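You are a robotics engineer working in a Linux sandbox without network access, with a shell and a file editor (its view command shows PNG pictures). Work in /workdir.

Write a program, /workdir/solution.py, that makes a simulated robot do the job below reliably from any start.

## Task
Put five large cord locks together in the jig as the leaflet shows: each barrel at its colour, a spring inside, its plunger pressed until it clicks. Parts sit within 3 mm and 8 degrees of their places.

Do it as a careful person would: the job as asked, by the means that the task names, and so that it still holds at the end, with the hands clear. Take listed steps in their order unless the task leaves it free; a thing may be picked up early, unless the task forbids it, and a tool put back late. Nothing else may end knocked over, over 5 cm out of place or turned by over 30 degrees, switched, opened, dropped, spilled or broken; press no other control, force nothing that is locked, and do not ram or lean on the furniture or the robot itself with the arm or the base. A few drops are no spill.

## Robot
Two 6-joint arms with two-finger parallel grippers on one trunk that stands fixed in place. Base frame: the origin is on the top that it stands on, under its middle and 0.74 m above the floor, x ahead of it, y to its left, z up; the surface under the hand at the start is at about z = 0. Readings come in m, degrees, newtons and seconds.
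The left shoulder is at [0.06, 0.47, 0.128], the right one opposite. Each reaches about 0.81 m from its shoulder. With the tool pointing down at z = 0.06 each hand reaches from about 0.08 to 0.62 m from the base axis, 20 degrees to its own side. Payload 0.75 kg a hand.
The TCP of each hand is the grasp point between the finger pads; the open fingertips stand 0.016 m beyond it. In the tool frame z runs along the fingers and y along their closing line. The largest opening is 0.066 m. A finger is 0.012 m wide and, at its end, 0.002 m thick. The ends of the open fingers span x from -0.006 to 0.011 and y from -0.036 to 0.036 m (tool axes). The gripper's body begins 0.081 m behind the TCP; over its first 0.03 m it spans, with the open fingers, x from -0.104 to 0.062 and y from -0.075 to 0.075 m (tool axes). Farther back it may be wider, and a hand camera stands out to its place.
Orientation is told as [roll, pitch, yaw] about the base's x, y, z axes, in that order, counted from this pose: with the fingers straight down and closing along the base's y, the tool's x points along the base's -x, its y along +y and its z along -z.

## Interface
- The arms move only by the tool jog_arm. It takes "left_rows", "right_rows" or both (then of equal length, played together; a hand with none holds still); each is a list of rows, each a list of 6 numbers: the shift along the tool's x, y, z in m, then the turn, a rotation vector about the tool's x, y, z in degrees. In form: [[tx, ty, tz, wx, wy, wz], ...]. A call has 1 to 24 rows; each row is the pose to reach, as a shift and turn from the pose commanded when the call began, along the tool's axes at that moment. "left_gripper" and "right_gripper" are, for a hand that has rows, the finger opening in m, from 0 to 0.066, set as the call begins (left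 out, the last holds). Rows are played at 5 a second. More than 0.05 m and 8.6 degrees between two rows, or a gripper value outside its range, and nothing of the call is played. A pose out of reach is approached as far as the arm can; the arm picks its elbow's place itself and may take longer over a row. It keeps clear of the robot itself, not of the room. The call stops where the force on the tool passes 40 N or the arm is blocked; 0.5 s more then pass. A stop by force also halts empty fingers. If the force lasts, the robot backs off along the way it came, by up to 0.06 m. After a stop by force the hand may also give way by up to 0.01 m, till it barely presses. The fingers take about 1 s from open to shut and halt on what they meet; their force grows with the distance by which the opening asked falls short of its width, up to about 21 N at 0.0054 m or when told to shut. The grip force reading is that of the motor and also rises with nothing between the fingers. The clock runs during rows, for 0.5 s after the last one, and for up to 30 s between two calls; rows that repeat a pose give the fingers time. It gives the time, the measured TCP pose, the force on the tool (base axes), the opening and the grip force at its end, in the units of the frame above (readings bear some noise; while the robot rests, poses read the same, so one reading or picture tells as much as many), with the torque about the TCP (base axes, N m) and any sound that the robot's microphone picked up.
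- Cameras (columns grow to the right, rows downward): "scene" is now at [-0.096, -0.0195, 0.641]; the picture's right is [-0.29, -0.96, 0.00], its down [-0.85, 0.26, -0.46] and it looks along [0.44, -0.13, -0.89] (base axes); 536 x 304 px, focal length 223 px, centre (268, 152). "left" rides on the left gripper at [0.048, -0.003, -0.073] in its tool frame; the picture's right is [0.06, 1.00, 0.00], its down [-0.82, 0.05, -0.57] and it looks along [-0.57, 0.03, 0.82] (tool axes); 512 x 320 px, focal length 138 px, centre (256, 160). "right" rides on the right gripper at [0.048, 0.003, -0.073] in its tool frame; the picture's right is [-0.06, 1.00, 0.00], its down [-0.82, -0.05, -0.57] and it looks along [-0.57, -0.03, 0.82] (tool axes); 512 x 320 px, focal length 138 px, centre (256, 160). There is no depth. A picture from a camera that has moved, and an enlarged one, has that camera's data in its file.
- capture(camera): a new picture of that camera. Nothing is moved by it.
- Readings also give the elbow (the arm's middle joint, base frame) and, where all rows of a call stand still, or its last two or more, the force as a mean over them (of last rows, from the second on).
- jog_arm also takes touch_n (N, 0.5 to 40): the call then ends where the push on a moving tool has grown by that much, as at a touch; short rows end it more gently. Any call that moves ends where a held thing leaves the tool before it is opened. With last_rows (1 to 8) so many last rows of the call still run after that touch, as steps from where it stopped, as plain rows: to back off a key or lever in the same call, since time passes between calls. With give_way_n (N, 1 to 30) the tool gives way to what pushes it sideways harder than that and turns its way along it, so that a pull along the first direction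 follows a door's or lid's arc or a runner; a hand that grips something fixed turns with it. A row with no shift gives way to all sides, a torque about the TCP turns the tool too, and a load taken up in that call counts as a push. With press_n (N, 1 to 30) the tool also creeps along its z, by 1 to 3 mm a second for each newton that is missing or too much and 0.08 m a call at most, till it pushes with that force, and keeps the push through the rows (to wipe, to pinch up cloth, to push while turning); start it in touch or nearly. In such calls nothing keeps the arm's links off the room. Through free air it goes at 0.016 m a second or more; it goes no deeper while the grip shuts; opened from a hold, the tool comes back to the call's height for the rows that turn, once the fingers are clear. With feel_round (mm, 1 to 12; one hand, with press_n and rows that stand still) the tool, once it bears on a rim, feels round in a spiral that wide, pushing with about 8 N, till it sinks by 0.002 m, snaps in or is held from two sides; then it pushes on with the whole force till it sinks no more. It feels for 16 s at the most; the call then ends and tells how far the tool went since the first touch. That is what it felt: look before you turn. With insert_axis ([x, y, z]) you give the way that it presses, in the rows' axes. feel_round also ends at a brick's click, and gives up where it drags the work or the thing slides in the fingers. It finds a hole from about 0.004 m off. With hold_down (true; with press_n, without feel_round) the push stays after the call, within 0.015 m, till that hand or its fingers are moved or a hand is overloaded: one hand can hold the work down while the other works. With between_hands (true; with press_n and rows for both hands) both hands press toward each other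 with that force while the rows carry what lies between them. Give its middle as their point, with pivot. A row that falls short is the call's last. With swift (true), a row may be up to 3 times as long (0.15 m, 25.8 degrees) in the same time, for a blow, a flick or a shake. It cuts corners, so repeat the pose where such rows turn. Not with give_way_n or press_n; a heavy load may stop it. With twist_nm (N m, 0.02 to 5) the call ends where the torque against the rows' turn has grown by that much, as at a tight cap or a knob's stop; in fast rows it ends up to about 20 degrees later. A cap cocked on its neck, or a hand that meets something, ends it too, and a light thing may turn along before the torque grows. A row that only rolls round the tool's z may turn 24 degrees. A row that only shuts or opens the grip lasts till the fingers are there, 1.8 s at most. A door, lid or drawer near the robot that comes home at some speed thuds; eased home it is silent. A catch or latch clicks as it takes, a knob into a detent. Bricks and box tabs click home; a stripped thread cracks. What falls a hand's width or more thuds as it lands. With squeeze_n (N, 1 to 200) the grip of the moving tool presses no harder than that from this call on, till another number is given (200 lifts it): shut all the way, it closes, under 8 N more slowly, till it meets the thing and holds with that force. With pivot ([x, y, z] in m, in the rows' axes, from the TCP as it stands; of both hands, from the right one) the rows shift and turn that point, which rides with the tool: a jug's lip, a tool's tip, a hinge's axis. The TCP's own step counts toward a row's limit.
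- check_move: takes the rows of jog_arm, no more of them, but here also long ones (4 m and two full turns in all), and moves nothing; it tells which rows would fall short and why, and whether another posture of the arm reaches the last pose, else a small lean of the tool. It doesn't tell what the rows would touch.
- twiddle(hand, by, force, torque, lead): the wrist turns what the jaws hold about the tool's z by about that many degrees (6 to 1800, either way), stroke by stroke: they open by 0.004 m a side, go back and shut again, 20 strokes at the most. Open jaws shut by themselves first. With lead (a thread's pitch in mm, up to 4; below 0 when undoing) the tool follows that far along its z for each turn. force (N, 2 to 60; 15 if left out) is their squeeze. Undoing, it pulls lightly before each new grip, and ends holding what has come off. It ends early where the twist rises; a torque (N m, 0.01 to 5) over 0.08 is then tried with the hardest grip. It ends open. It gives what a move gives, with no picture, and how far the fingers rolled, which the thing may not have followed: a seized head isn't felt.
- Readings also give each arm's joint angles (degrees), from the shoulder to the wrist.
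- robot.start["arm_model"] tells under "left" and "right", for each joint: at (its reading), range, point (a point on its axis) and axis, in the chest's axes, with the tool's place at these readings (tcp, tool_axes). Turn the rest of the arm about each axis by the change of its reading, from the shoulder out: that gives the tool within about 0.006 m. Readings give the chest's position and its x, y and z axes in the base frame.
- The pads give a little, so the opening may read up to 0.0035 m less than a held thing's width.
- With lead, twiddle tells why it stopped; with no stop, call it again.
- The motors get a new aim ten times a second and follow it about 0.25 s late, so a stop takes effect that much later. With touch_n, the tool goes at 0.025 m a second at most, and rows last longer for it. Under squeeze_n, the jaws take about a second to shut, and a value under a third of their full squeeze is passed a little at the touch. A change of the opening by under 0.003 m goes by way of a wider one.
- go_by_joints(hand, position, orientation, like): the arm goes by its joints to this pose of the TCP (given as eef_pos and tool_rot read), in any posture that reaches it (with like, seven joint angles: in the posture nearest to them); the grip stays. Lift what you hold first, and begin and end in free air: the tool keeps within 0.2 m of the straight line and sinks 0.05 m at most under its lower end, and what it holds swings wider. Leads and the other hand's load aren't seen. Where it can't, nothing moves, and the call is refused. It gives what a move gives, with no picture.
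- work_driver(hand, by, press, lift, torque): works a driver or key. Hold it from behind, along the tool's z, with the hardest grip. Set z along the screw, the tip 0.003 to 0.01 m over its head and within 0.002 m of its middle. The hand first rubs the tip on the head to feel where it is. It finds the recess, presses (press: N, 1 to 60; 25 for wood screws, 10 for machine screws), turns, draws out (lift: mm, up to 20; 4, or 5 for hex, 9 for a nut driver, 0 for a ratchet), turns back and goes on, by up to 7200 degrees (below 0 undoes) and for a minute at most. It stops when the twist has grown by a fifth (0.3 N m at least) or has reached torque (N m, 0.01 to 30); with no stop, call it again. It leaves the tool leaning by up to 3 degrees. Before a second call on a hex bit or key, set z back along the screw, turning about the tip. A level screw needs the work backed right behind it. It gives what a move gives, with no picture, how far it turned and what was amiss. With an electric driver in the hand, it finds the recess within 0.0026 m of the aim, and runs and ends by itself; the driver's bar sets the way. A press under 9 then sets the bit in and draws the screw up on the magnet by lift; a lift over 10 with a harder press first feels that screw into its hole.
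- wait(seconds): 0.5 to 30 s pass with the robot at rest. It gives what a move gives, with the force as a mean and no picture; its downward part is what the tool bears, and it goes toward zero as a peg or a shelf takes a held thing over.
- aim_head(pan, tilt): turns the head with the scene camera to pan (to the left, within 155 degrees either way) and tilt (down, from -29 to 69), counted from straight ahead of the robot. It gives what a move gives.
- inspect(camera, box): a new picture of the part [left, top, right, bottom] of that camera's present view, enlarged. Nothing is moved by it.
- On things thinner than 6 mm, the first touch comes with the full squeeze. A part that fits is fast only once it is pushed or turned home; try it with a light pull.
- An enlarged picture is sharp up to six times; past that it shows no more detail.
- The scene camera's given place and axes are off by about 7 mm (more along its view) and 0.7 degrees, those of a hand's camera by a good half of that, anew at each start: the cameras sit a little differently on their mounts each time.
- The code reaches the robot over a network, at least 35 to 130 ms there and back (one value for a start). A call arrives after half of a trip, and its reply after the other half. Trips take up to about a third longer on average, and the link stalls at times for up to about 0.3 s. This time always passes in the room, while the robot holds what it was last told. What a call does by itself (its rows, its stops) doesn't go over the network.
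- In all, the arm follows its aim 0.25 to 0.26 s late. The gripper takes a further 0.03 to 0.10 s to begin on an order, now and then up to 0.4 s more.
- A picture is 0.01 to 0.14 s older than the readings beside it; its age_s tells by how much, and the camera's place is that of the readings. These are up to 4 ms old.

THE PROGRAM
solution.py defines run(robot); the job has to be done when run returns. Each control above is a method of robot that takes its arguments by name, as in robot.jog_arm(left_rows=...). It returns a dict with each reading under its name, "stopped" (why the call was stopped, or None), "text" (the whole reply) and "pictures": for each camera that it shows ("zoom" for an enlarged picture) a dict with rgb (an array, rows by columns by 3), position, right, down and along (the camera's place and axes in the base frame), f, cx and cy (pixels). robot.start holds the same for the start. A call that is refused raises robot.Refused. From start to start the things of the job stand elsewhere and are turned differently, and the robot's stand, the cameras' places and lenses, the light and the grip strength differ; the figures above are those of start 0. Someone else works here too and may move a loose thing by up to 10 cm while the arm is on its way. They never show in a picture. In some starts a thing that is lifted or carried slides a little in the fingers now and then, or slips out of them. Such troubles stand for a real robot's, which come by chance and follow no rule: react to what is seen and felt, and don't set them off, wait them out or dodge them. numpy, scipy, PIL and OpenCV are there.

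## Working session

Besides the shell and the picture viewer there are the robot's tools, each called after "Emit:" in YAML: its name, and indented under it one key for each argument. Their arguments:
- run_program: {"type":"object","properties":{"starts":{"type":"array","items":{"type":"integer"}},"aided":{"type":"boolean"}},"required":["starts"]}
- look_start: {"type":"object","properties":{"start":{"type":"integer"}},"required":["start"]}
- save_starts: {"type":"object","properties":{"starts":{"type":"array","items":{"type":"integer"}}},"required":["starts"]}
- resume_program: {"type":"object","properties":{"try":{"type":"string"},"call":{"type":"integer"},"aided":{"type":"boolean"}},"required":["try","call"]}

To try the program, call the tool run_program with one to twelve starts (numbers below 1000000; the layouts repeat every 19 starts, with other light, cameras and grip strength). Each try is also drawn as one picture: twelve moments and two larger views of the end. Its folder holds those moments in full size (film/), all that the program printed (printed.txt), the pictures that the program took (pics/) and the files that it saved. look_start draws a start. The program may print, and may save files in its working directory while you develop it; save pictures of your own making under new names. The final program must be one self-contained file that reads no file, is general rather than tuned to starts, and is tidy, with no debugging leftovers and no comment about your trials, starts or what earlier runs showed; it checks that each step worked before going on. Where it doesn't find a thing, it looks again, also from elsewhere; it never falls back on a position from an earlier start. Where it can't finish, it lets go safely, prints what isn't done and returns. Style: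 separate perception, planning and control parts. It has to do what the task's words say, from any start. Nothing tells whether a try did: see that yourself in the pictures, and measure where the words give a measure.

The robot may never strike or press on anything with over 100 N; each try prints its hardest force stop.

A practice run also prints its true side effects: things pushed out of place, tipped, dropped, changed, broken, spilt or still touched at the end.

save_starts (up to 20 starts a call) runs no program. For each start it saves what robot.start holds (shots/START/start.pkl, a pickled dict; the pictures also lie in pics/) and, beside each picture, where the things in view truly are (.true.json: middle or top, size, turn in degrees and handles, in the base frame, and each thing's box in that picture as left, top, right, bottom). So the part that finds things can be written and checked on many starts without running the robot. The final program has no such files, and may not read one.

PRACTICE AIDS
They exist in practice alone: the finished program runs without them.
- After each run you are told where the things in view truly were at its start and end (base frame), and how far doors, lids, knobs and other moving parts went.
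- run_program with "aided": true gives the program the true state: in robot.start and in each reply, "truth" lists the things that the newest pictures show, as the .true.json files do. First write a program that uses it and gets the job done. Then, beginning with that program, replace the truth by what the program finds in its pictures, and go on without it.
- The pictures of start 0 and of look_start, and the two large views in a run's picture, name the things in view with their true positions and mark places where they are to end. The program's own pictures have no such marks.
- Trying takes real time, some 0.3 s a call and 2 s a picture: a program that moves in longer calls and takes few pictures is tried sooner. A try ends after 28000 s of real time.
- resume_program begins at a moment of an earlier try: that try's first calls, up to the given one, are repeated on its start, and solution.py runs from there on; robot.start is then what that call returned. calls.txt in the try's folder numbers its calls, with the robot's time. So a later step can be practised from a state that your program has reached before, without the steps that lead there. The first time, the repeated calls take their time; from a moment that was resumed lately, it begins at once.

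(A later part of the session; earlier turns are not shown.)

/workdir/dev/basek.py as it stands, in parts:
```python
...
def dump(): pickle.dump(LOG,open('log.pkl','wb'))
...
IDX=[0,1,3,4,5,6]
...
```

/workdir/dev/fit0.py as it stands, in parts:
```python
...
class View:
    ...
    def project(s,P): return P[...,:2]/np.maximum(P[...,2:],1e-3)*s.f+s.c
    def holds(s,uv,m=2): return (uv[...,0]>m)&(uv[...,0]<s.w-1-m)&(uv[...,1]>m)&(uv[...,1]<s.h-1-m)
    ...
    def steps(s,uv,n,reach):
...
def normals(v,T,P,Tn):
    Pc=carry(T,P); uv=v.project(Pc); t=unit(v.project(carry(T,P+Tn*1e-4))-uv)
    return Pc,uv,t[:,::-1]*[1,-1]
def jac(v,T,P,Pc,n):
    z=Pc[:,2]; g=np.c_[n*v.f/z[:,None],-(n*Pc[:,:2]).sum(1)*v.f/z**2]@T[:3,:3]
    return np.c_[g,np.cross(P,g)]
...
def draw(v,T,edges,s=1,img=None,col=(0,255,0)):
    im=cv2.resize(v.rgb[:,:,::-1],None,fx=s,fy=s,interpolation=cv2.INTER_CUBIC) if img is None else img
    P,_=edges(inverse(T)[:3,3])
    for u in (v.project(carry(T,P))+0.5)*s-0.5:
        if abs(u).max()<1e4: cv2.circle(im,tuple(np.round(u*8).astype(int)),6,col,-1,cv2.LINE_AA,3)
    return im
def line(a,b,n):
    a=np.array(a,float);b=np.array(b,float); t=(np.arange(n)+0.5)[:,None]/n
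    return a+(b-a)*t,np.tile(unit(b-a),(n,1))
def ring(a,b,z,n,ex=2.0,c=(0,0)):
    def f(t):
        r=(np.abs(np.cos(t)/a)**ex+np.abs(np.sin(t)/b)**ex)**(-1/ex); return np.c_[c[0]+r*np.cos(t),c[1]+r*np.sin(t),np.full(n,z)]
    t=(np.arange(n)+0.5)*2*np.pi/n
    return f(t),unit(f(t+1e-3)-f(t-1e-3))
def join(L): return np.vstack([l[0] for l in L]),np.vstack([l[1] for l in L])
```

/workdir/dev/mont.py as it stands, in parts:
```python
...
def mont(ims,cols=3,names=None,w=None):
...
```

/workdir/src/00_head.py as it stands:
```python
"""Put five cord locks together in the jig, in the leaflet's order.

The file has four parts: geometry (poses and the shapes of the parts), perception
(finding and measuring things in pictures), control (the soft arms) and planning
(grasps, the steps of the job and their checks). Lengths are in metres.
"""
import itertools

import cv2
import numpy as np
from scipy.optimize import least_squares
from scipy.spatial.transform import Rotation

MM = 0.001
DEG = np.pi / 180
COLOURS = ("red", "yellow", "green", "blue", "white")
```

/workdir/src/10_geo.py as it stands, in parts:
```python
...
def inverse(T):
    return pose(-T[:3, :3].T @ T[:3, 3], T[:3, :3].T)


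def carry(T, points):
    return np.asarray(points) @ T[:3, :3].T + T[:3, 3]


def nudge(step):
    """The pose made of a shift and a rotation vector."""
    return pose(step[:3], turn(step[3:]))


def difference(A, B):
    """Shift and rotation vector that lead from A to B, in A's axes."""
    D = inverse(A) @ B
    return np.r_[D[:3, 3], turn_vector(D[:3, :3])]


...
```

```bash
cd /workdir; cat dev/kin.py dev/base.py dev/plate1.py dev/mont.py; cat shots/1/pics/*scene*.true.json | head -c 5000
```

```text
import sys; sys.path.insert(0,'dev')
from base import *
IDX=[0,1,3,4,5,6]
class Kin:
    def __init__(s,start,side):
        m=start['arm_model'][side]; c=np.array(start['chest position'])
        s.q0=np.radians(np.array(m['at'])[IDX]); s.pt=np.array(m['point'])[IDX]+c; s.ax=np.array(m['axis'])[IDX]
        s.ax/=np.linalg.norm(s.ax,axis=1)[:,None]
        s.p0=np.array(m['tcp'])+c; s.R0=Rot.from_matrix(np.array(m['tool_axes']).T).as_matrix()
    def fk(s,q,jac=False):
        R=np.eye(3); t=np.zeros(3); A=[];P=[]
        for i in range(6):
            A.append(R@s.ax[i]); P.append(R@s.pt[i]+t)
            Q=Rot.from_rotvec(s.ax[i]*(q[i]-s.q0[i])).as_matrix()
            t=t+R@(s.pt[i]-Q@s.pt[i]); R=R@Q
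        p=R@s.p0+t; Rr=R@s.R0
        if jac:
            A=np.array(A);P=np.array(P)
            return p,Rr,np.vstack([np.cross(A,p-P).T,A.T]),A,P
        return p,Rr
    def ik(s,p,R,q):
        q=q.copy()
        for _ in range(20):
            pp,RR,J,_,_=s.fk(q,True)
            e=np.r_[p-pp,Rot.from_matrix(R@RR.T).as_rotvec()]
            q+=np.linalg.solve(J,e)
            if np.abs(e).max()<1e-8: break
        return q
if __name__=='__main__':
    np.set_printoptions(precision=2,suppress=True,linewidth=200)
    M,st=pickle.load(open(sys.argv[1]+'/moves.pkl','rb'))
    K={s:Kin(st,s) for s in ('left','right')}
    for s,p,R,r in M[:int(sys.argv[2])]:
        q=np.radians(np.array(r[s+'_joint angles'])[IDX]); k=K[s]
        pm=np.array(r[s+'_eef_pos']); Rm=rot_of(r[s+'_tool_rot'])
        pf,Rf,J,_,_=k.fk(q,True); qm=k.ik(pm,Rm,q); qc=k.ik(p,R,q)
        tau=J.T@np.r_[r[s+'_wrist_force'],r[s+'_moment']]
        print(s[0],'fkerr',(pf-pm)*1000,'q',np.degrees(qm),'cmd-q',np.degrees(qc-qm),'tau',tau)
import numpy as np, cv2, pickle
from scipy.spatial.transform import Rotation as Rot
R0=np.diag([-1.,1,-1])
def rot_of(rpy): return Rot.from_euler('xyz',rpy,degrees=True).as_matrix()@R0
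class Arm:
    def __init__(s,robot,side):
        s.r=robot; s.side=side; s.last=robot.start
        s.p=np.array(robot.start[side+'_eef_pos']); s.R=rot_of(robot.start[side+'_tool_rot'])
    def rows(s,p,R,step=0.04,ang=8,hold=0):
        d=s.R.T@(np.array(p)-s.p); w=Rot.from_matrix(s.R.T@R).as_rotvec(degrees=True)
        n=int(max(1,np.ceil(np.linalg.norm(d)/step),np.ceil(np.linalg.norm(w)/ang)))
        rows=[list(np.r_[d,w]*(i+1)/n) for i in range(n)]
        return rows+[rows[-1]]*hold
    def go(s,p,R=None,grip=None,step=0.04,hold=0,**kw):
        if R is None: R=s.R
        a={s.side+'_rows':s.rows(p,R,step,hold=hold)}
        if grip is not None: a[s.side+'_gripper']=grip
        s.last=s.r.jog_arm(**a,**kw); s.p=np.array(p,float); s.R=R
        return s.last
    @property
    def pos(s): return np.array(s.last[s.side+'_eef_pos'])
def down(yaw): return rot_of([0,0,yaw])
LOG=[]
def shot(robot,cam,box=None,tag=''):
    r=robot.capture(camera=cam) if box is None else robot.inspect(camera=cam,box=box)
    p=r['pictures'][cam if box is None else 'zoom']
    LOG.append((tag,cam,box,p,{k:v for k,v in r.items() if k!='pictures'}))
    return p
def dump(): pickle.dump(LOG,open('log.pkl','wb'))
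def show(a,r):
    s=a.side
    print('cmd',np.round(a.p,4),'pos',r[s+'_eef_pos'],'rot',r[s+'_tool_rot'],'F',r[s+'_wrist_force'],'w',r[s+'_grip_width'],r[s+'_gripper_force'],r['stopped'],r['clock'])
exec(open('dev/fit0.py').read()); sys.path.insert(0,'dev'); from mont import mont; from kin import Kin,IDX,rot_of
np.set_printoptions(precision=2,suppress=True,linewidth=200)
def plate_edges(eye):
    L=[]; z=14*MM; X,Y=117*MM,23.5*MM
    for k in range(5):
        x=(k-2)*36.1*MM
        L+=[line((x-.01,-13.5*MM,z),(x+.01,-13.5*MM,z),8),line((x-.01,-14.5*MM,z),(x-.01,-22.5*MM,z),5),line((x+.01,-14.5*MM,z),(x+.01,-22.5*MM,z),5)]
        L.append(ring(14.3*MM,11.4*MM,z,16,2.6,(x,2.5*MM)))
    for s in (-1,1):
        zz=z if s*eye[1]<Y else 0
        L.append(line((-X,s*Y,zz),(X,s*Y,zz),50))
        zz=z if s*eye[0]<X else 0
        L.append(line((s*X,-Y,zz),(s*X,Y,zz),12))
    return join(L)
if __name__=='__main__':
  for d,Tp in (('runs/007_start1',flat(0.156,-0.019,0,-94*DEG)),('runs/007_start5',flat(0.148,0.063,0,-86*DEG))):
    L=pickle.load(open(d+'/log.pkl','rb')); M,st=pickle.load(open(d+'/moves.pkl','rb')); ims=[]; out=[]
    for tag,cam,box,pic,_ in L:
        v=View(pic); T=inverse(v.read)@Tp
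        g=np.arange(-24,25,2)*MM
        best=None
        for sc,T1 in search(v,T,plate_edges,(g,g,np.array([-10,0,10])*MM,np.arange(-6,7,2)*DEG),4,10,top=3):
            T2,q=fit(v,T1,plate_edges,(6,4,3,2,1,0.7),g0=10)
            if best is None or q>best[1]: best=T2,q
        T2,q=best
        C=Tp@inverse(T2); dd=np.r_[(C[:3,3]-v.read[:3,3])*1000,turn_vector(C[:3,:3]@v.read[:3,:3].T)/DEG]
        print(tag,cam,round(q,2),dd); ims.append(draw(v,T2,plate_edges)); out.append((tag,cam,T2,q))
    pickle.dump(out,open(d+'/fits.pkl','wb'))
    cv2.imwrite('dev/m.png',mont(ims[::5],3))
import sys,pickle,cv2,numpy as np,glob
def mont(ims,cols=3,names=None,w=None):
    h=max(i.shape[0] for i in ims); w=max(i.shape[1] for i in ims)
    out=[]
    for k,i in enumerate(ims):
        c=np.zeros((h,w,3),np.uint8); c[:i.shape[0],:i.shape[1]]=i
        if names: cv2.putText(c,str(names[k]),(4,16),0,0.5,(0,255,255),1)
        out.append(c)
    while len(out)%cols: out.append(out[0]*0)
    return np.vstack([np.hstack(out[i:i+cols]) for i in range(0,len(out),cols)])
if __name__=='__main__':
    d=sorted(glob.glob('runs/*'))[-1] if len(sys.argv)<2 or sys.argv[1]=='-' else sys.argv[1]
    L=pickle.load(open(d+'/log.pkl','rb'))
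    if len(sys.argv)>2: L=eval('L['+sys.argv[2]+']')
    cv2.imwrite('dev/m.png',mont([l[3]['rgb'][:,:,::-1] for l in L],3,[l[0] for l in L]))
{"time_s": 0.0, "things": [{"name": "jig base", "centre": [0.34, 0.005, 0.019], "size": [0.25, 0.075, 0.038], "yaw": -90.0, "tilt": 0, "foot_top_z": [0.0, 0.038], "box": [232, 122, 314, 146]}, {"name": "nest plate", "centre": [0.156, -0.019, 0.007], "size": [0.234, 0.047, 0.014], "yaw": -94.0, "tilt": 0, "foot_top_z": [0.0, 0.014], "box": [237, 178, 323, 203]}, {"name": "red lock barrel", "centre": [0.261, 0.274, 0.016], "size": [0.026, 0.02, 0.032], "yaw": -126.0, "tilt": 0, "foot_top_z": [0.0, 0.032], "box": [176, 147, 188, 159]}, {"name": "large coil spring", "centre": [0.347, 0.175, 0.008], "size": [0.012, 0.012, 0.015], "yaw": 13.0, "tilt": 0, "foot_top_z": [0.0, 0.015]}, {"name": "yellow lock barrel", "centre": [0.208, 0.136, 0.016], "size": [0.026, 0.02, 0.032], "yaw": 124.0, "tilt": 0, "foot_top_z": [0.0, 0.032], "box": [220, 164, 231, 176]}, {"name": "green lock barrel", "centre": [0.38, 0.314, 0.016], "size": [0.026, 0.02, 0.032], "yaw": 140.0, "tilt": 0, "foot_top_z": [0.0, 0.032], "box": [172, 115, 183, 127]}, {"name": "large coil spring", "centre": [0.461, -0.05, 0.008], "size": [0.012, 0.012, 0.015], "yaw": 12.0, "tilt": 0, "foot_top_z": [0.0, 0.015]}, {"name": "blue lock barrel", "centre": [0.356, 0.213, 0.016], "size": [0.026, 0.02, 0.032], "yaw": -160.0, "tilt": 0, "foot_top_z": [0.0, 0.032], "box": [203, 121, 212, 134]}, {"name": "large coil spring", "centre": [0.422, 0.013, 0.008], "size": [0.012, 0.012, 0.015], "yaw": -102.0, "tilt": 0, "foot_top_z": [0.0, 0.015]}, {"name": "white lock barrel", "centre": [0.442, 0.177, 0.016], "size": [0.026, 0.02, 0.032], "yaw": 127.0, "tilt": 0, "foot_top_z": [0.0, 0.032], "box":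 [217, 101, 226, 112]}, {"name": "large coil spring", "centre": [0.419, -0.074, 0.008], "size": [0.012, 0.012, 0.015], "yaw": 141.0, "tilt": 0, "foot_top_z": [0.0, 0.015]}, {"name": "red lock plunger", "centre": [0.417, -0.227, 0.016], "size": [0.026, 0.02, 0.031], "yaw": -150.0, "tilt": 0, "foot_top_z": [0.0, 0.031], "box": [340, 109, 349, 120]}, {"name": "yellow lock plunger", "centre": [0.381, -0.273, 0.016], "size": [0.026, 0.02, 0.031], "yaw": -41.0, "tilt": 0, "foot_top_z": [0.0, 0.031], "box": [356, 118, 366, 129]}, {"name": "green lock plunger", "centre": [0.291, -0.255, 0.016], "size": [0.026, 0.02, 0.031], "yaw": 162.0, "tilt": 0, "foot_top_z": [0.0, 0.031], "box": [355, 142, 364, 154]}, {"name": "blue lock plunger", "centre": [0.275, -0.315, 0.016], "size": [0.026, 0.02, 0.031], "yaw": 94.0, "tilt": 0, "foot_top_z": [0.0, 0.031], "box": [375, 148, 387, 158]}, {"name": "white lock plunger", "centre": [0.409, -0.148, 0.016], "size": [0.026, 0.02, 0.031], "yaw": -145.0, "tilt": 0, "foot_top_z": [0.0, 0.031], "box": [317, 111, 325, 122]}]}
```

View /workdir/start0/pics/000_scene.png

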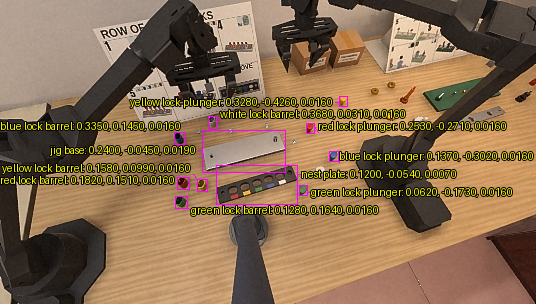

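```bash
cd /workdir; python3 - <<'E'
import pickle
for d in ('005_start1','006_start1'):
    L=pickle.load(open(f'runs/{d}/log.pkl','rb'))
    for i,l in enumerate(L): print(d,i,l[0],l[1],l[2],round(l[3]['f']),[round(x,3) for x in l[3]['position']])
E
cat solution.py | tail -70
```

```text
005_start1 0 barrel left None 138 [np.float64(0.2), np.float64(0.134), np.float64(0.146)]
005_start1 1 barrelz left [200, 40, 312, 110] 631 [np.float64(0.2), np.float64(0.135), np.float64(0.146)]
005_start1 2 barrel2 left None 138 [np.float64(0.16), np.float64(0.133), np.float64(0.124)]
005_start1 3 barrel2z left [200, 90, 312, 160] 631 [np.float64(0.16), np.float64(0.133), np.float64(0.124)]
005_start1 4 plate left None 138 [np.float64(0.12), np.float64(-0.021), np.float64(0.16)]
005_start1 5 platez left [128, 20, 384, 180] 276 [np.float64(0.12), np.float64(-0.021), np.float64(0.16)]
005_start1 6 base left None 138 [np.float64(0.301), np.float64(0.003), np.float64(0.162)]
005_start1 7 basez left [128, 20, 384, 180] 276 [np.float64(0.301), np.float64(0.003), np.float64(0.162)]
005_start1 8 spring left None 138 [np.float64(0.298), np.float64(0.172), np.float64(0.132)]
005_start1 9 springz left [200, 90, 312, 160] 631 [np.float64(0.298), np.float64(0.172), np.float64(0.132)]
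005_start1 10 shutz left [200, 110, 312, 180] 631 [np.float64(0.296), np.float64(0.174), np.float64(0.155)]
005_start1 11 scene scene None 241 [np.float64(-0.089), np.float64(0.003), np.float64(0.644)]
005_start1 12 pl right None 138 [np.float64(0.332), np.float64(-0.273), np.float64(0.137)]
005_start1 13 plz right [200, 90, 312, 160] 631 [np.float64(0.332), np.float64(-0.273), np.float64(0.137)]
006_start1 0 barrel left None 138 [np.float64(0.208), np.float64(0.132), np.float64(0.107)]
006_start1 1 barrel top left [213, 30, 316, 94] 687 [np.float64(0.208), np.float64(0.132), np.float64(0.107)]
006_start1 2 barrel left None 138 [np.float64(0.187), np.float64(0.132), np.float64(0.132)]
006_start1 3 barrel top2 left [218, 68, 303, 121] 832 [np.float64(0.187), np.float64(0.132), np.float64(0.132)]
006_start1 4 barrel side left [348, 132, 433, 186] 818 [np.float64(0.187), np.float64(0.132), np.float64(0.132)]
006_start1 5 plate left None 138 [np.float64(0.156), np.float64(-0.018), np.float64(0.126)]
006_start1 6 pocket left [202, 28, 305, 92] 687 [np.float64(0.156), np.float64(-0.018), np.float64(0.126)]
006_start1 7 hole left [44, 17, 147, 81] 687 [np.float64(0.156), np.float64(-0.018), np.float64(0.126)]
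006_start1 8 hole left [348, 39, 450, 103] 691 [np.float64(0.156), np.float64(-0.018), np.float64(0.126)]
006_start1 9 pin left [293, 202, 378, 255] 832 [np.float64(0.156), np.float64(-0.018), np.float64(0.126)]
006_start1 10 pin left [148, 198, 233, 251] 832 [np.float64(0.156), np.float64(-0.018), np.float64(0.126)]
006_start1 11 base left None 138 [np.float64(0.34), np.float64(0.1), np.float64(0.142)]
006_start1 12 pin left [217, 37, 303, 90] 822 [np.float64(0.34), np.float64(0.1), np.float64(0.142)]
006_start1 13 pl right None 138 [np.float64(0.156), np.float64(-0.25), np.float64(0.111)]
006_start1 14 plunger right [215, 181, 300, 234] 832 [np.float64(0.156), np.float64(-0.25), np.float64(0.111)]
006_start1 15 plunger right [206, 218, 291, 271] 832 [np.float64(0.156), np.float64(-0.25), np.float64(0.111)]
006_start1 16 base right None 138 [np.float64(0.342), np.float64(-0.091), np.float64(0.152)]
006_start1 17 pin right [208, 34, 293, 87] 832 [np.float64(0.342), np.float64(-0.091), np.float64(0.152)]
006_start1 18 plunger right [165, 114, 250, 168] 818 [np.float64(0.342), np.float64(-0.091), np.float64(0.152)]
006_start1 19 spring right [231, 116, 317, 169] 822 [np.float64(0.342), np.float64(-0.091), np.float64(0.152)]
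    LOG.append((tag,cam,box,p,{k:v for k,v in r.items() if k!='pictures'}))
    return p
def dump(): pickle.dump(LOG,open('log.pkl','wb'))
def show(a,r):
    s=a.side
    print('cmd',np.round(a.p,4),'pos',r[s+'_eef_pos'],'rot',r[s+'_tool_rot'],'F',r[s+'_wrist_force'],'w',r[s+'_grip_width'],r[s+'_gripper_force'],r['stopped'],r['clock'])
IDX=[0,1,3,4,5,6]
class Kin:
    def __init__(s,start,side):
        m=start['arm_model'][side]; c=np.array(start['chest position'])
        s.q0=np.radians(np.array(m['at'])[IDX]); s.pt=np.array(m['point'])[IDX]+c; s.ax=np.array(m['axis'])[IDX]
        s.ax/=np.linalg.norm(s.ax,axis=1)[:,None]
        s.p0=np.array(m['tcp'])+c; s.R0=Rot.from_matrix(np.array(m['tool_axes']).T).as_matrix()
    def fk(s,q,jac=False):
        R=np.eye(3); t=np.zeros(3); A=[];P=[]
        for i in range(6):
            A.append(R@s.ax[i]); P.append(R@s.pt[i]+t)
            Q=Rot.from_rotvec(s.ax[i]*(q[i]-s.q0[i])).as_matrix()
            t=t+R@(s.pt[i]-Q@s.pt[i]); R=R@Q
        p=R@s.p0+t; Rr=R@s.R0
        if jac:
            A=np.array(A);P=np.array(P)
            return p,Rr,np.vstack([np.cross(A,p-P).T,A.T]),A,P
        return p,Rr
    def ik(s,p,R,q):
        q=q.copy()
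        for _ in range(20):
            pp,RR,J,_,_=s.fk(q,True)
            e=np.r_[p-pp,Rot.from_matrix(R@RR.T).as_rotvec()]
            q+=np.linalg.solve(J,e)
            if np.abs(e).max()<1e-8: break
        return q
def run(robot):
    A={'left':Arm(robot,'left'),'right':Arm(robot,'right')}
    M=[]
    np.set_printoptions(precision=1,suppress=True,linewidth=200)
    for s,sg in (('left',1),('right',-1)): A[s].go([0.25,sg*0.42,0.25],R0)
    s='left'; sg=1
    a=A[s]; k=Kin(robot.start,s); rng=np.random.default_rng(0)
    def jq(r): return np.radians(np.array(r[s+'_joint angles'])[IDX])
    def play(qs):
        rows=[]
        for q in qs:
            p,R=k.fk(q); rows.append(list(np.r_[a.R.T@(p-a.p),Rot.from_matrix(a.R.T@R).as_rotvec(degrees=True)]))
        r=robot.jog_arm(left_rows=rows); a.p,a.R=p,R
        return r
    for p0,rpy in (([0.34,0.0,0.1],[0,0,-90]),([0.3,0.15,0.1],[0,0,-90]),([0.34,-0.08,0.1],[0,-20,-90])):
      r=robot.go_by_joints(hand=s,position=p0,orientation=rpy)
      a.p=np.array(p0); a.R=rot_of(rpy)
      for pol in ('retreat','up','plain'):
        corr=np.zeros(3)
        for trial in range(4):
            p=np.array(p0)+rng.uniform(-.004,.004,3); Rt=rot_of(rpy)
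            qt=k.ik(p,Rt,jq(r)); J=k.fk(qt,True)[2]
            dn=np.linalg.solve(J,[0,0,-0.012,0,0,0])
            off=-np.sign(dn+1e-6)*np.maximum(np.abs(dn),np.radians([0.8,2.2,1.3,1.2,1.2,0]))
            off[0]=abs(off[0]); off[3]=-np.sign(J[:3,0]@J[:3,3])*abs(off[3]); off[5]=0
            if pol=='up': off=-dn*1.8
            play([k.ik(p+[0,0,0.03],Rt,qt)]*2)
            errs=[]
            for it in range(7):
                qc=k.ik(p+corr,Rt,qt)
                r=play([qc+off,qc+off,qc+off*.5,qc,qc,qc] if pol!='plain' else [qc,qc,qc])
                e=p-np.array(r[s+'_eef_pos']); errs.append(e*1000)
                if np.linalg.norm(e[:2])<0.0005 and abs(e[2])<0.001: break
                corr+=e*(1 if it==0 and trial==0 else 0.7)
            ds=[]
            for d in (0.004,0.008):
                r2=play([k.ik(p+corr-[0,0,d],Rt,qt)]*2); ds.append((np.array(r2[s+'_eef_pos'])-np.array(r[s+'_eef_pos']))*1000)
            print(p0,pol,' '.join(str(e) for e in errs),'| desc',*ds)
```

```bash
cd /workdir; python3 dev/mont.py runs/005_start1 0:12; cp dev/m.png dev/a.png; python3 - <<'E'
import sys; sys.path.insert(0,'dev')
from mont import *
L=pickle.load(open('runs/006_start1/log.pkl','rb'))
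L=[L[i] for i in (1,3,4,6,7,8,9,12,14,15,18,19)]
cv2.imwrite('dev/b.png',mont([l[3]['rgb'][:,:,::-1] for l in L],3,[l[0] for l in L]))
E
```

```text
(no output)
```

View /workdir/dev/a.png

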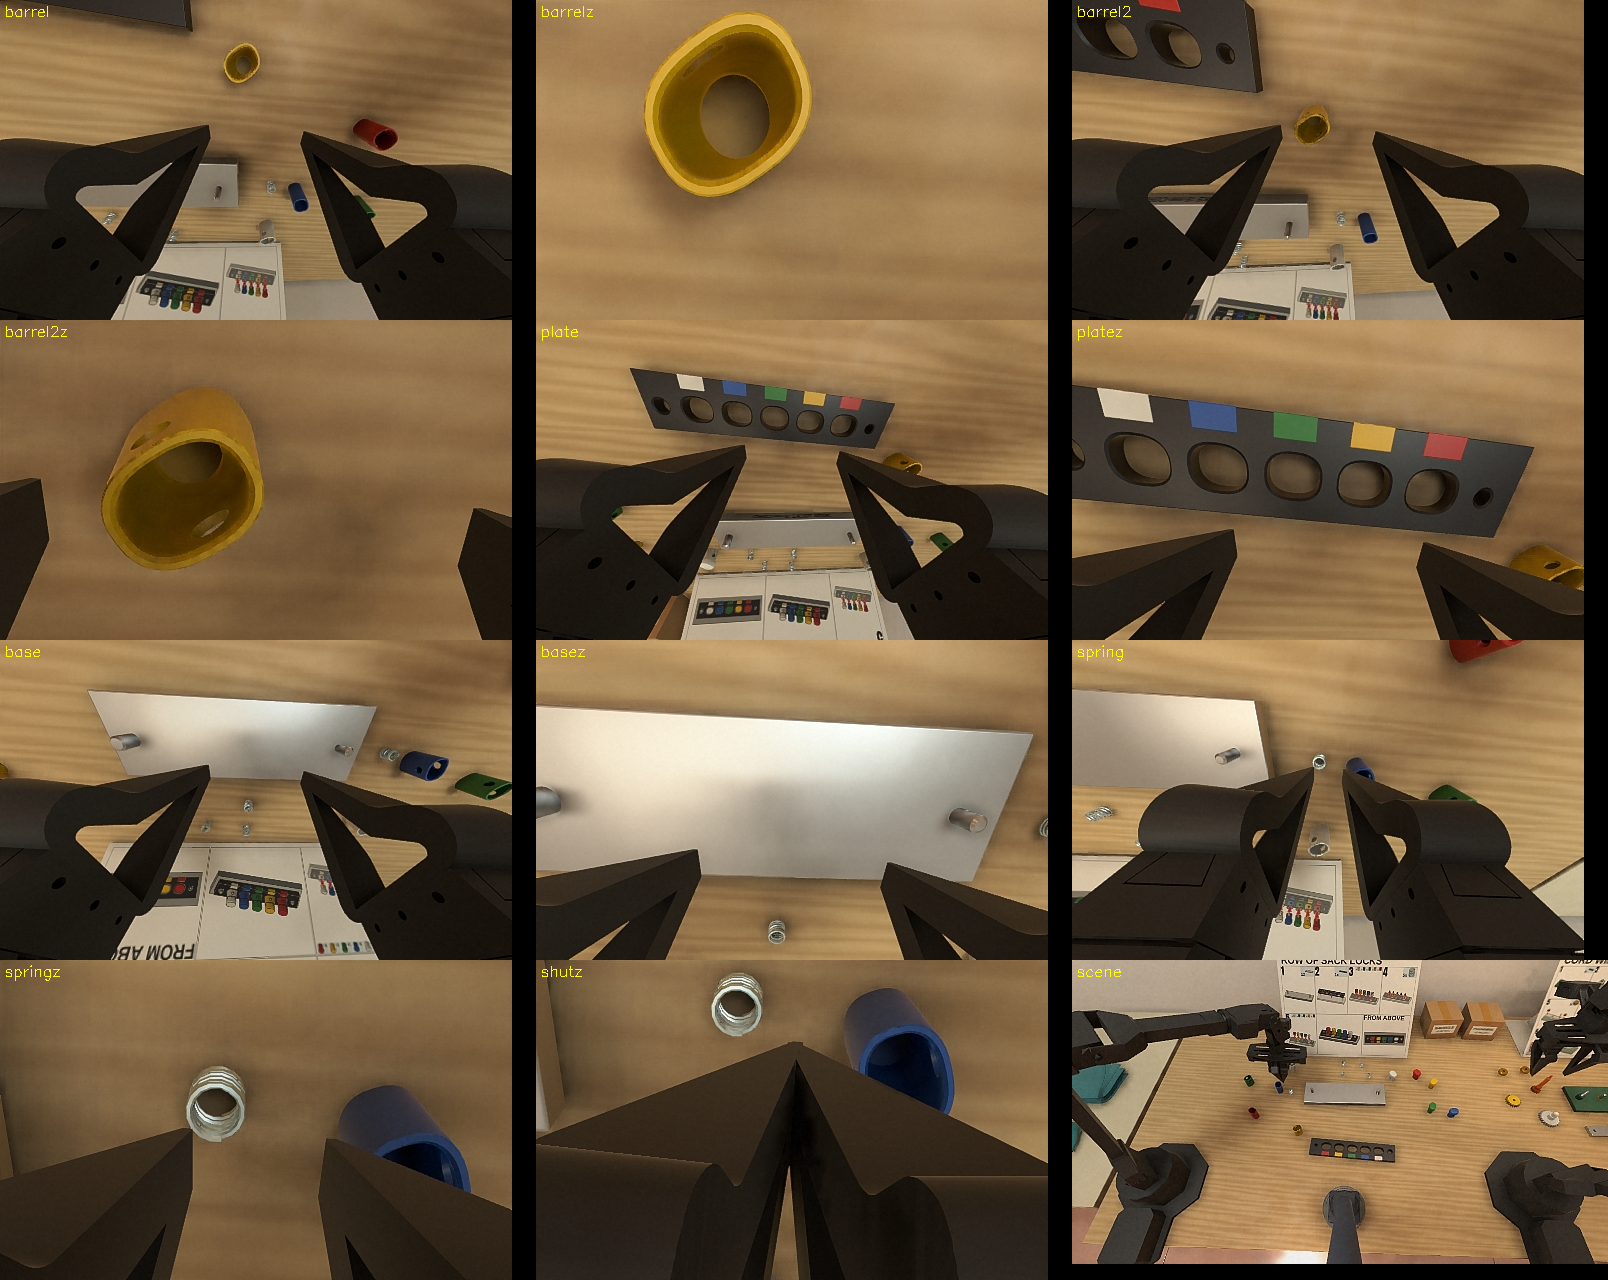

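View /workdir/dev/b.png

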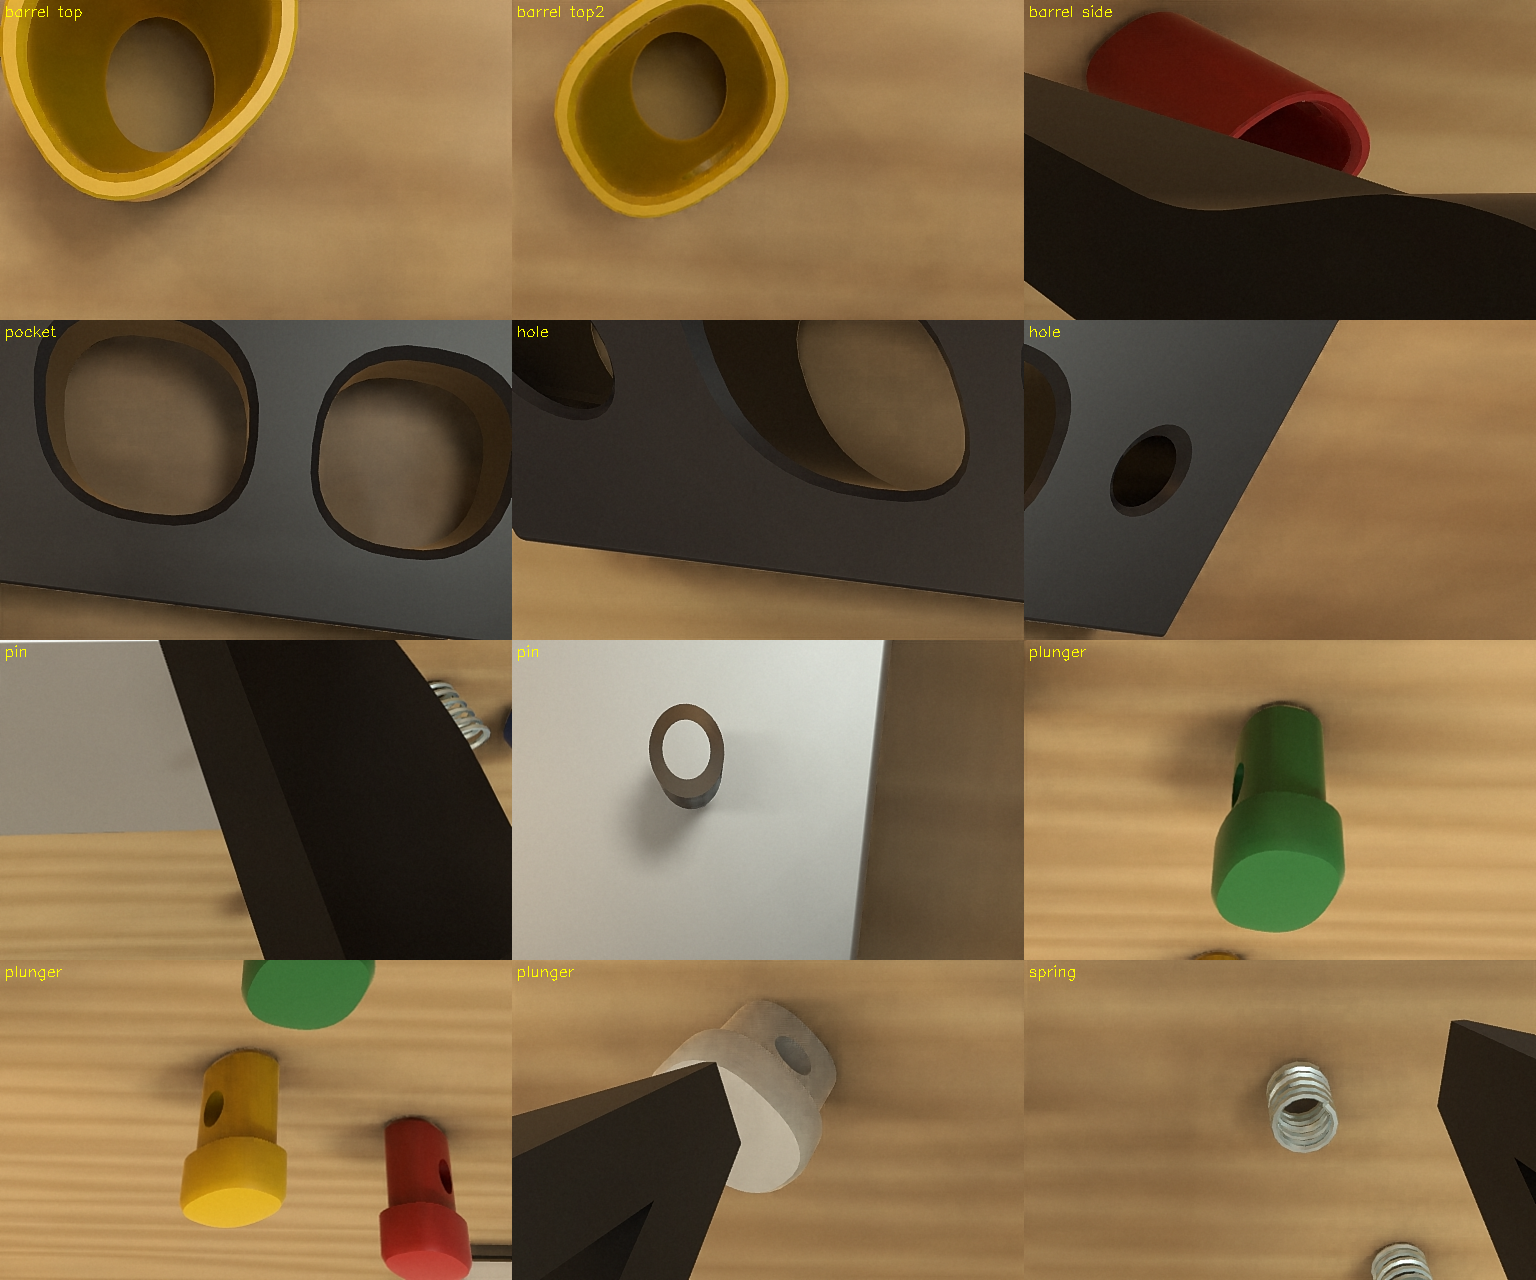

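```bash
cd /workdir; cat > dev/ba.py <<'E'
exec(open('/workdir/dev/fit0.py').read()); sys.path.insert(0,'dev'); from mont import mont; from kin import Kin,IDX,rot_of
np.set_printoptions(precision=2,suppress=True,linewidth=200)
def bundle(views,Ts,model,th,free,scales=(2,1.5,1,0.7,0.7),g0=8,prior=(0.02,)*3+(0.1,)*3,verbose=True):
    th=dict(th); T0=list(Ts); Ts=list(Ts); W=np.diag(1/np.array(prior)**2)
    for sc in scales:
      for rep in range(2):
        A=np.eye(len(free))*1e-2; b=np.zeros(len(free)); keep=[]; rs=[]
        for i,(v,T) in enumerate(zip(views,Ts)):
            eye=inverse(T)[:3,3]; P,Tn=model(eye,th); Pc,uv,n=normals(v,T,P,Tn); ok=v.holds(uv,4)
            D=[]
            for k in free:
                t2=dict(th); t2[k]+=0.01; D.append(((v.project(carry(T,model(eye,t2)[0]))-uv)*n).sum(1)[ok]/0.01)
            D=np.array(D).T; P,Pc,uv,n=P[ok],Pc[ok],uv[ok],n[ok]
            pos,st=v.steps(uv,n,int(3*sc+1)); st=st**2/(st**2+g0**2)
            w=st*np.exp(-0.5*(pos/sc)**2); tot=w.sum(1); mu=(w*pos).sum(1)/(tot+1e-9); wt=tot/(tot+0.2)/sc**2
            J=jac(v,T,P,Pc,n); H=np.linalg.inv(J.T@(J*wt[:,None])+W); g=J.T@(wt*mu)-W@difference(T0[i],T); B=J.T@(D*wt[:,None])
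            A+=D.T@(D*wt[:,None])-B.T@H@B; b+=D.T@(wt*mu)-B.T@H@g; keep.append((H,g,B)); rs.append(mu[tot>0.3])
        d=np.linalg.solve(A,b)
        for k,x in zip(free,d): th[k]+=x
        Ts=[T@nudge(H@(g-B@d)) for T,(H,g,B) in zip(Ts,keep)]
      if verbose: print(sc,round(np.concatenate(rs).std(),3),{k:round(float(th[k]),2) for k in free})
    print('sd',np.sqrt(np.diag(np.linalg.inv(A))))
    return Ts,th
E
cat > dev/ba_plate.py <<'E'
exec(open('/workdir/dev/ba.py').read())
th=dict(X=117,Yf=23.5,Yb=23.5,H=14,pitch=36.1,tw=10,ty=-13.5,a=14.3,b=11.4,ex=2.6,py=2.5,px=0,h1=-101.4,h2=103.4,r1=5.35,r2=7.35,hy=2.5,tx=0,ai=13.3,bi=10.3,X2=117,zb=0)
def model(eye,t):
    L=[]; z=t['H']; eye=eye/MM
    for k in range(5):
        x=(k-2)*t['pitch']; xt=x+t['tx']; w=t['tw']
        L+=[line((xt-w,t['ty'],z),(xt+w,t['ty'],z),8),line((xt-w,-14.5,z),(xt-w,-22.5,z),5),line((xt+w,-14.5,z),(xt+w,-22.5,z),5)]
        L.append(ring(t['a'],t['b'],z,24,t['ex'],(x+t['px'],t['py'])))
    L.append(ring(t['r1'],t['r1'],z,12,2,(t['h1'],t['hy'])));L.append(ring(t['r2'],t['r2'],z,12,2,(t['h2'],t['hy'])))
    for s,Y,X in ((-1,t['Yf'],t['X']),(1,t['Yb'],t['X2'])):
        zz=z if s*eye[1]<23.5 else t['zb']
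        L.append(line((-115,s*Y,zz),(115,s*Y,zz),50))
        zz=z if s*eye[0]<117 else t['zb']
        L.append(line((s*X,-22,zz),(s*X,22,zz),12))
    P,T=join(L); return P*MM,T
views=[];Ts=[]
for d in ('runs/007_start1','runs/007_start5'):
    L=pickle.load(open(d+'/log.pkl','rb')); F=pickle.load(open(d+'/fits.pkl','rb'))
    for l,f in zip(L,F):
        if f[3]>0.5: views.append(View(l[3])); Ts.append(f[2])
print(len(views),[round(v.f) for v in views[:8]])
Ts,th=bundle(views,Ts,model,th,'Yf Yb pitch tw ty a b ex px h1 h2 r1 r2 hy tx'.split())
pickle.dump((Ts,th),open('dev/plate_ba.pkl','wb'))
cv2.imwrite('dev/m.png',mont([draw(v,T,lambda e:model(e,th),1.5) for v,T in list(zip(views,Ts))[::14]],2))
E
python3 dev/ba_plate.py
```

```text
84 [227, 227, 227, 227, 227, 227, 227, 227]
2 0.379 {'Yf': 23.41, 'Yb': 23.51, 'pitch': 36.06, 'tw': 9.89, 'ty': -13.7, 'a': 13.81, 'b': 10.79, 'ex': 2.5, 'px': -0.02, 'h1': -100.93, 'h2': 102.89, 'r1': 4.79, 'r2': 6.67, 'hy': 2.36, 'tx': 0.01}
1.5 0.331 {'Yf': 23.38, 'Yb': 23.51, 'pitch': 36.08, 'tw': 9.9, 'ty': -13.65, 'a': 13.84, 'b': 10.79, 'ex': 2.49, 'px': -0.04, 'h1': -100.88, 'h2': 102.77, 'r1': 4.78, 'r2': 6.6, 'hy': 2.31, 'tx': 0.0}
1 0.304 {'Yf': 23.31, 'Yb': 23.63, 'pitch': 36.11, 'tw': 9.91, 'ty': -13.54, 'a': 13.97, 'b': 10.91, 'ex': 2.51, 'px': -0.01, 'h1': -100.89, 'h2': 102.64, 'r1': 4.8, 'r2': 6.53, 'hy': 2.26, 'tx': 0.03}
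0.7 0.301 {'Yf': 23.35, 'Yb': 23.68, 'pitch': 36.1, 'tw': 9.91, 'ty': -13.55, 'a': 14.15, 'b': 11.04, 'ex': 2.5, 'px': 0.04, 'h1': -100.92, 'h2': 102.49, 'r1': 4.72, 'r2': 6.44, 'hy': 2.11, 'tx': 0.05}
0.7 0.295 {'Yf': 23.5, 'Yb': 23.56, 'pitch': 36.06, 'tw': 9.9, 'ty': -13.71, 'a': 14.23, 'b': 11.21, 'ex': 2.48, 'px': 0.05, 'h1': -100.86, 'h2': 102.44, 'r1': 4.65, 'r2': 6.44, 'hy': 1.9, 'tx': 0.05}
sd [0.01 0.01 0.01 0.01 0.01 0.01 0.01 0.01 0.03 0.05 0.04 0.03 0.02 0.02 0.03]
```

View /workdir/dev/m.png

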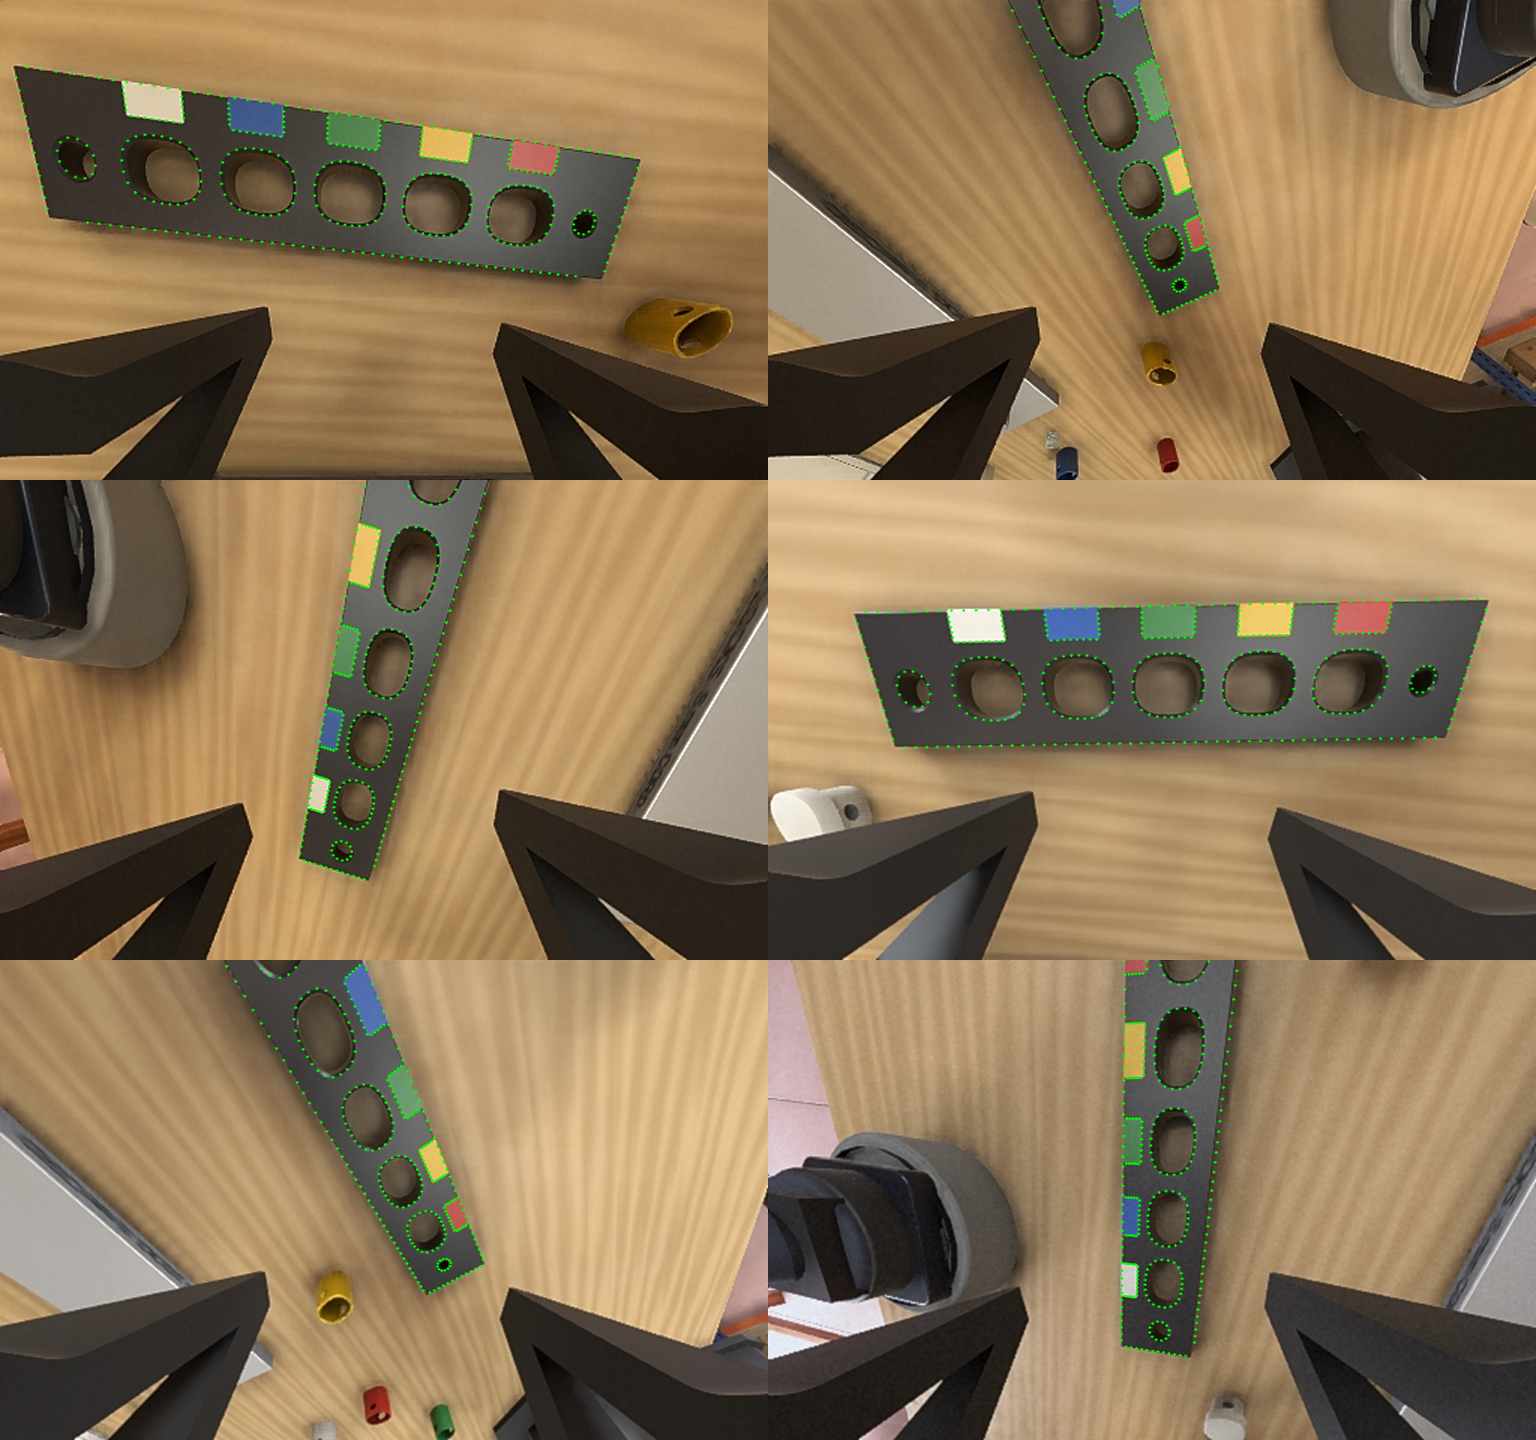

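```bash
cd /workdir; cat > dev/reach.py <<'E'
import json,glob,numpy as np
C=("red","yellow","green","blue","white")
SH={'L':np.array([0.06,0.47]),'R':np.array([0.06,-0.47])}
for s in range(19):
    th={}
    sp=[]
    for f in glob.glob(f'shots/{s}/pics/*.true.json'):
        for t in json.load(open(f))['things']:
            if 'spring' in t['name']:
                if t['centre'] not in sp: sp.append(t['centre'])
            else: th[t['name']]=t
    b=th['jig base']; y=np.radians(b['yaw']); u=np.array([np.cos(y),np.sin(y)]); c=np.array(b['centre'][:2])
    d=lambda p,a:np.linalg.norm(np.array(p[:2])-SH[a])*100
    out=f"{s:2d} base {c} {b['yaw']:4.0f} pl {d(th['nest plate']['centre'],'L'):.0f}/{d(th['nest plate']['centre'],'R'):.0f}>{d(c,'L'):.0f}/{d(c,'R'):.0f} |"
    for kind in ('barrel','plunger'):
        for k,col in enumerate(C):
            p=c+u*(k-2)*0.036; t=th.get(f'{col} lock {kind}')
            if t is None: out+=' ?'; continue
            m={a:max(d(p,a),d(t['centre'],a)) for a in SH}; a=min(m,key=m.get)
            relay=max(min(d(p,a) for a in SH),min(d(t['centre'],a) for a in SH))
            out+=f' {a}{d(t["centre"],a):.0f}>{d(p,a):.0f}'+(f'[{min(d(p,a) for a in SH):.0f}]' if m[a]>56 else '')
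        out+=' |'
    out+=' '.join(f'{min(d(p,a) for a in SH):.0f}' for p in sp)
    print(out)
E
python3 dev/reach.py
```

```text
 0 base [ 0.24  -0.045]  -90 pl 53/42>55/46 | L34>48 L38>51 L31>55 L43>58[43] R59>40[40] | R28>53 R27>49 R30>46 R18>43 ? |48 52 41 46 31
 1 base [0.34  0.005]  -90 pl 50/46>54/55 | L28>48 L37>51 L36>54 L39>57[52] L48>61[49] | R43>61[48] R38>58[51] R32>55 R27>52 R47>49 |41 58 58 53
 2 base [0.34  0.005]  -90 pl 52/44>54/55 | L37>48 L40>51 L34>54 L42>57[52] L52>61[49] | R43>61[48] R47>58[51] R38>55 R29>52 R50>49 |46 51 45
 3 base [0.34  0.055]  -90 pl 40/55>50/60 | L46>44 L31>47 L26>50 L41>53 L35>56[53] | R50>66[44] R45>63[47] L55>50 R29>56[53] ? |48 42 53 57 57
 4 base [ 0.24  -0.045]  -90 pl 57/38>55/46 | L33>48 L41>51 L37>55 L41>58[43] L39>61[40] | R21>53 R26>49 R19>46 R24>43 ? |50 47 51 34 49
 5 base [0.34  0.055]  -90 pl 42/54>50/60 | L27>44 L36>47 L19>50 L48>53 L32>56[53] | R47>66[44] R36>63[47] R36>60[50] R27>56[53] R41>53 |50 59
 6 base [ 0.34  -0.045]  -90 pl 59/35>59/51 | L41>52 L36>55 L27>59[51] L51>62[48] R63>45[45] | R42>57[52] R47>54 R36>51 R20>48 R26>45 |59
 7 base [0.34  0.155]  -90 pl 29/65>42/68 | L23>37 L26>40 L23>42 L33>45 L26>48 | L61>37[37] L68>40[40] L49>42 L53>45 L62>48[48] |48 55
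 8 base [ 0.29  -0.045]  -90 pl 51/43>56/48 | L27>50 L29>53 L27>56[48] L45>60[45] L40>63[42] | R39>55 R28>52 R35>48 R25>45 ? |50 54 48 55 45
 9 base [0.29  0.105]  -90 pl 36/60>43/62 | L22>37 L15>40 L19>43 L38>46 L42>49 | L68>37[37] R46>65[40] L58>43[43] L54>46 R38>55 |31 43 50 57
10 base [0.33  0.053]   83 pl 49/48>50/59 | L27>55 L32>52 L28>50 L49>47 L39>44 | R58>52[52] R40>55 R39>59[50] R26>62[47] R45>66[44] |48 58 57 61
11 base [0.34  0.055]  -90 pl 47/50>50/60 | L36>44 L31>47 L19>50 L34>53 L26>56[53] | R49>66[44] R38>63[47] R38>60[50] R33>56[53] R44>53 |44 49 53
12 base [0.34  0.255]  -90 pl 30/65>35/78 | L27>31 L18>33 L18>35 L37>38 L26>40 | L57>31[31] L50>33 L33>35 L52>38 L37>40 |
13 base [0.34  0.055]  -90 pl 45/54>50/60 | L27>44 L28>47 L31>50 L41>53 L32>56[53] | R48>66[44] R37>63[47] L50>50 R36>56[53] R43>53 |51 39 50
14 base [0.267 0.048]  -94 pl 43/54>47/56 | L21>41 L36>44 L30>47 L50>50 L37>53 | R48>63[41] R33>59[44] R44>56 R31>52 ? |43 51 59 52 40
15 base [0.29  0.005]  -90 pl 50/47>52/53 | L32>46 L37>49 L21>52 L37>55 L52>58[46] | R41>59[46] R35>56[49] R33>53 R26>50 ? |49 40 56 52 53
16 base [ 0.34  -0.045]  -90 pl 55/39>59/51 | L48>52 L33>55 L37>59[51] L44>62[48] L51>65[45] | R45>57[52] R31>54 R43>51 R35>48 R42>45 |48
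17 base [0.34  0.055]  -90 pl 42/55>50/60 | L36>44 L32>47 L24>50 L47>53 L34>56[53] | R40>66[44] R34>63[47] L58>50[50] R34>56[53] R48>53 |56 55
18 base [ 0.34  -0.045]  -90 pl 64/37>59/51 | L41>52 L44>55 L31>59[51] L52>62[48] L39>65[45] | R43>57[52] R46>54 R23>51 R27>48 R38>45 |46 59 52 54
```

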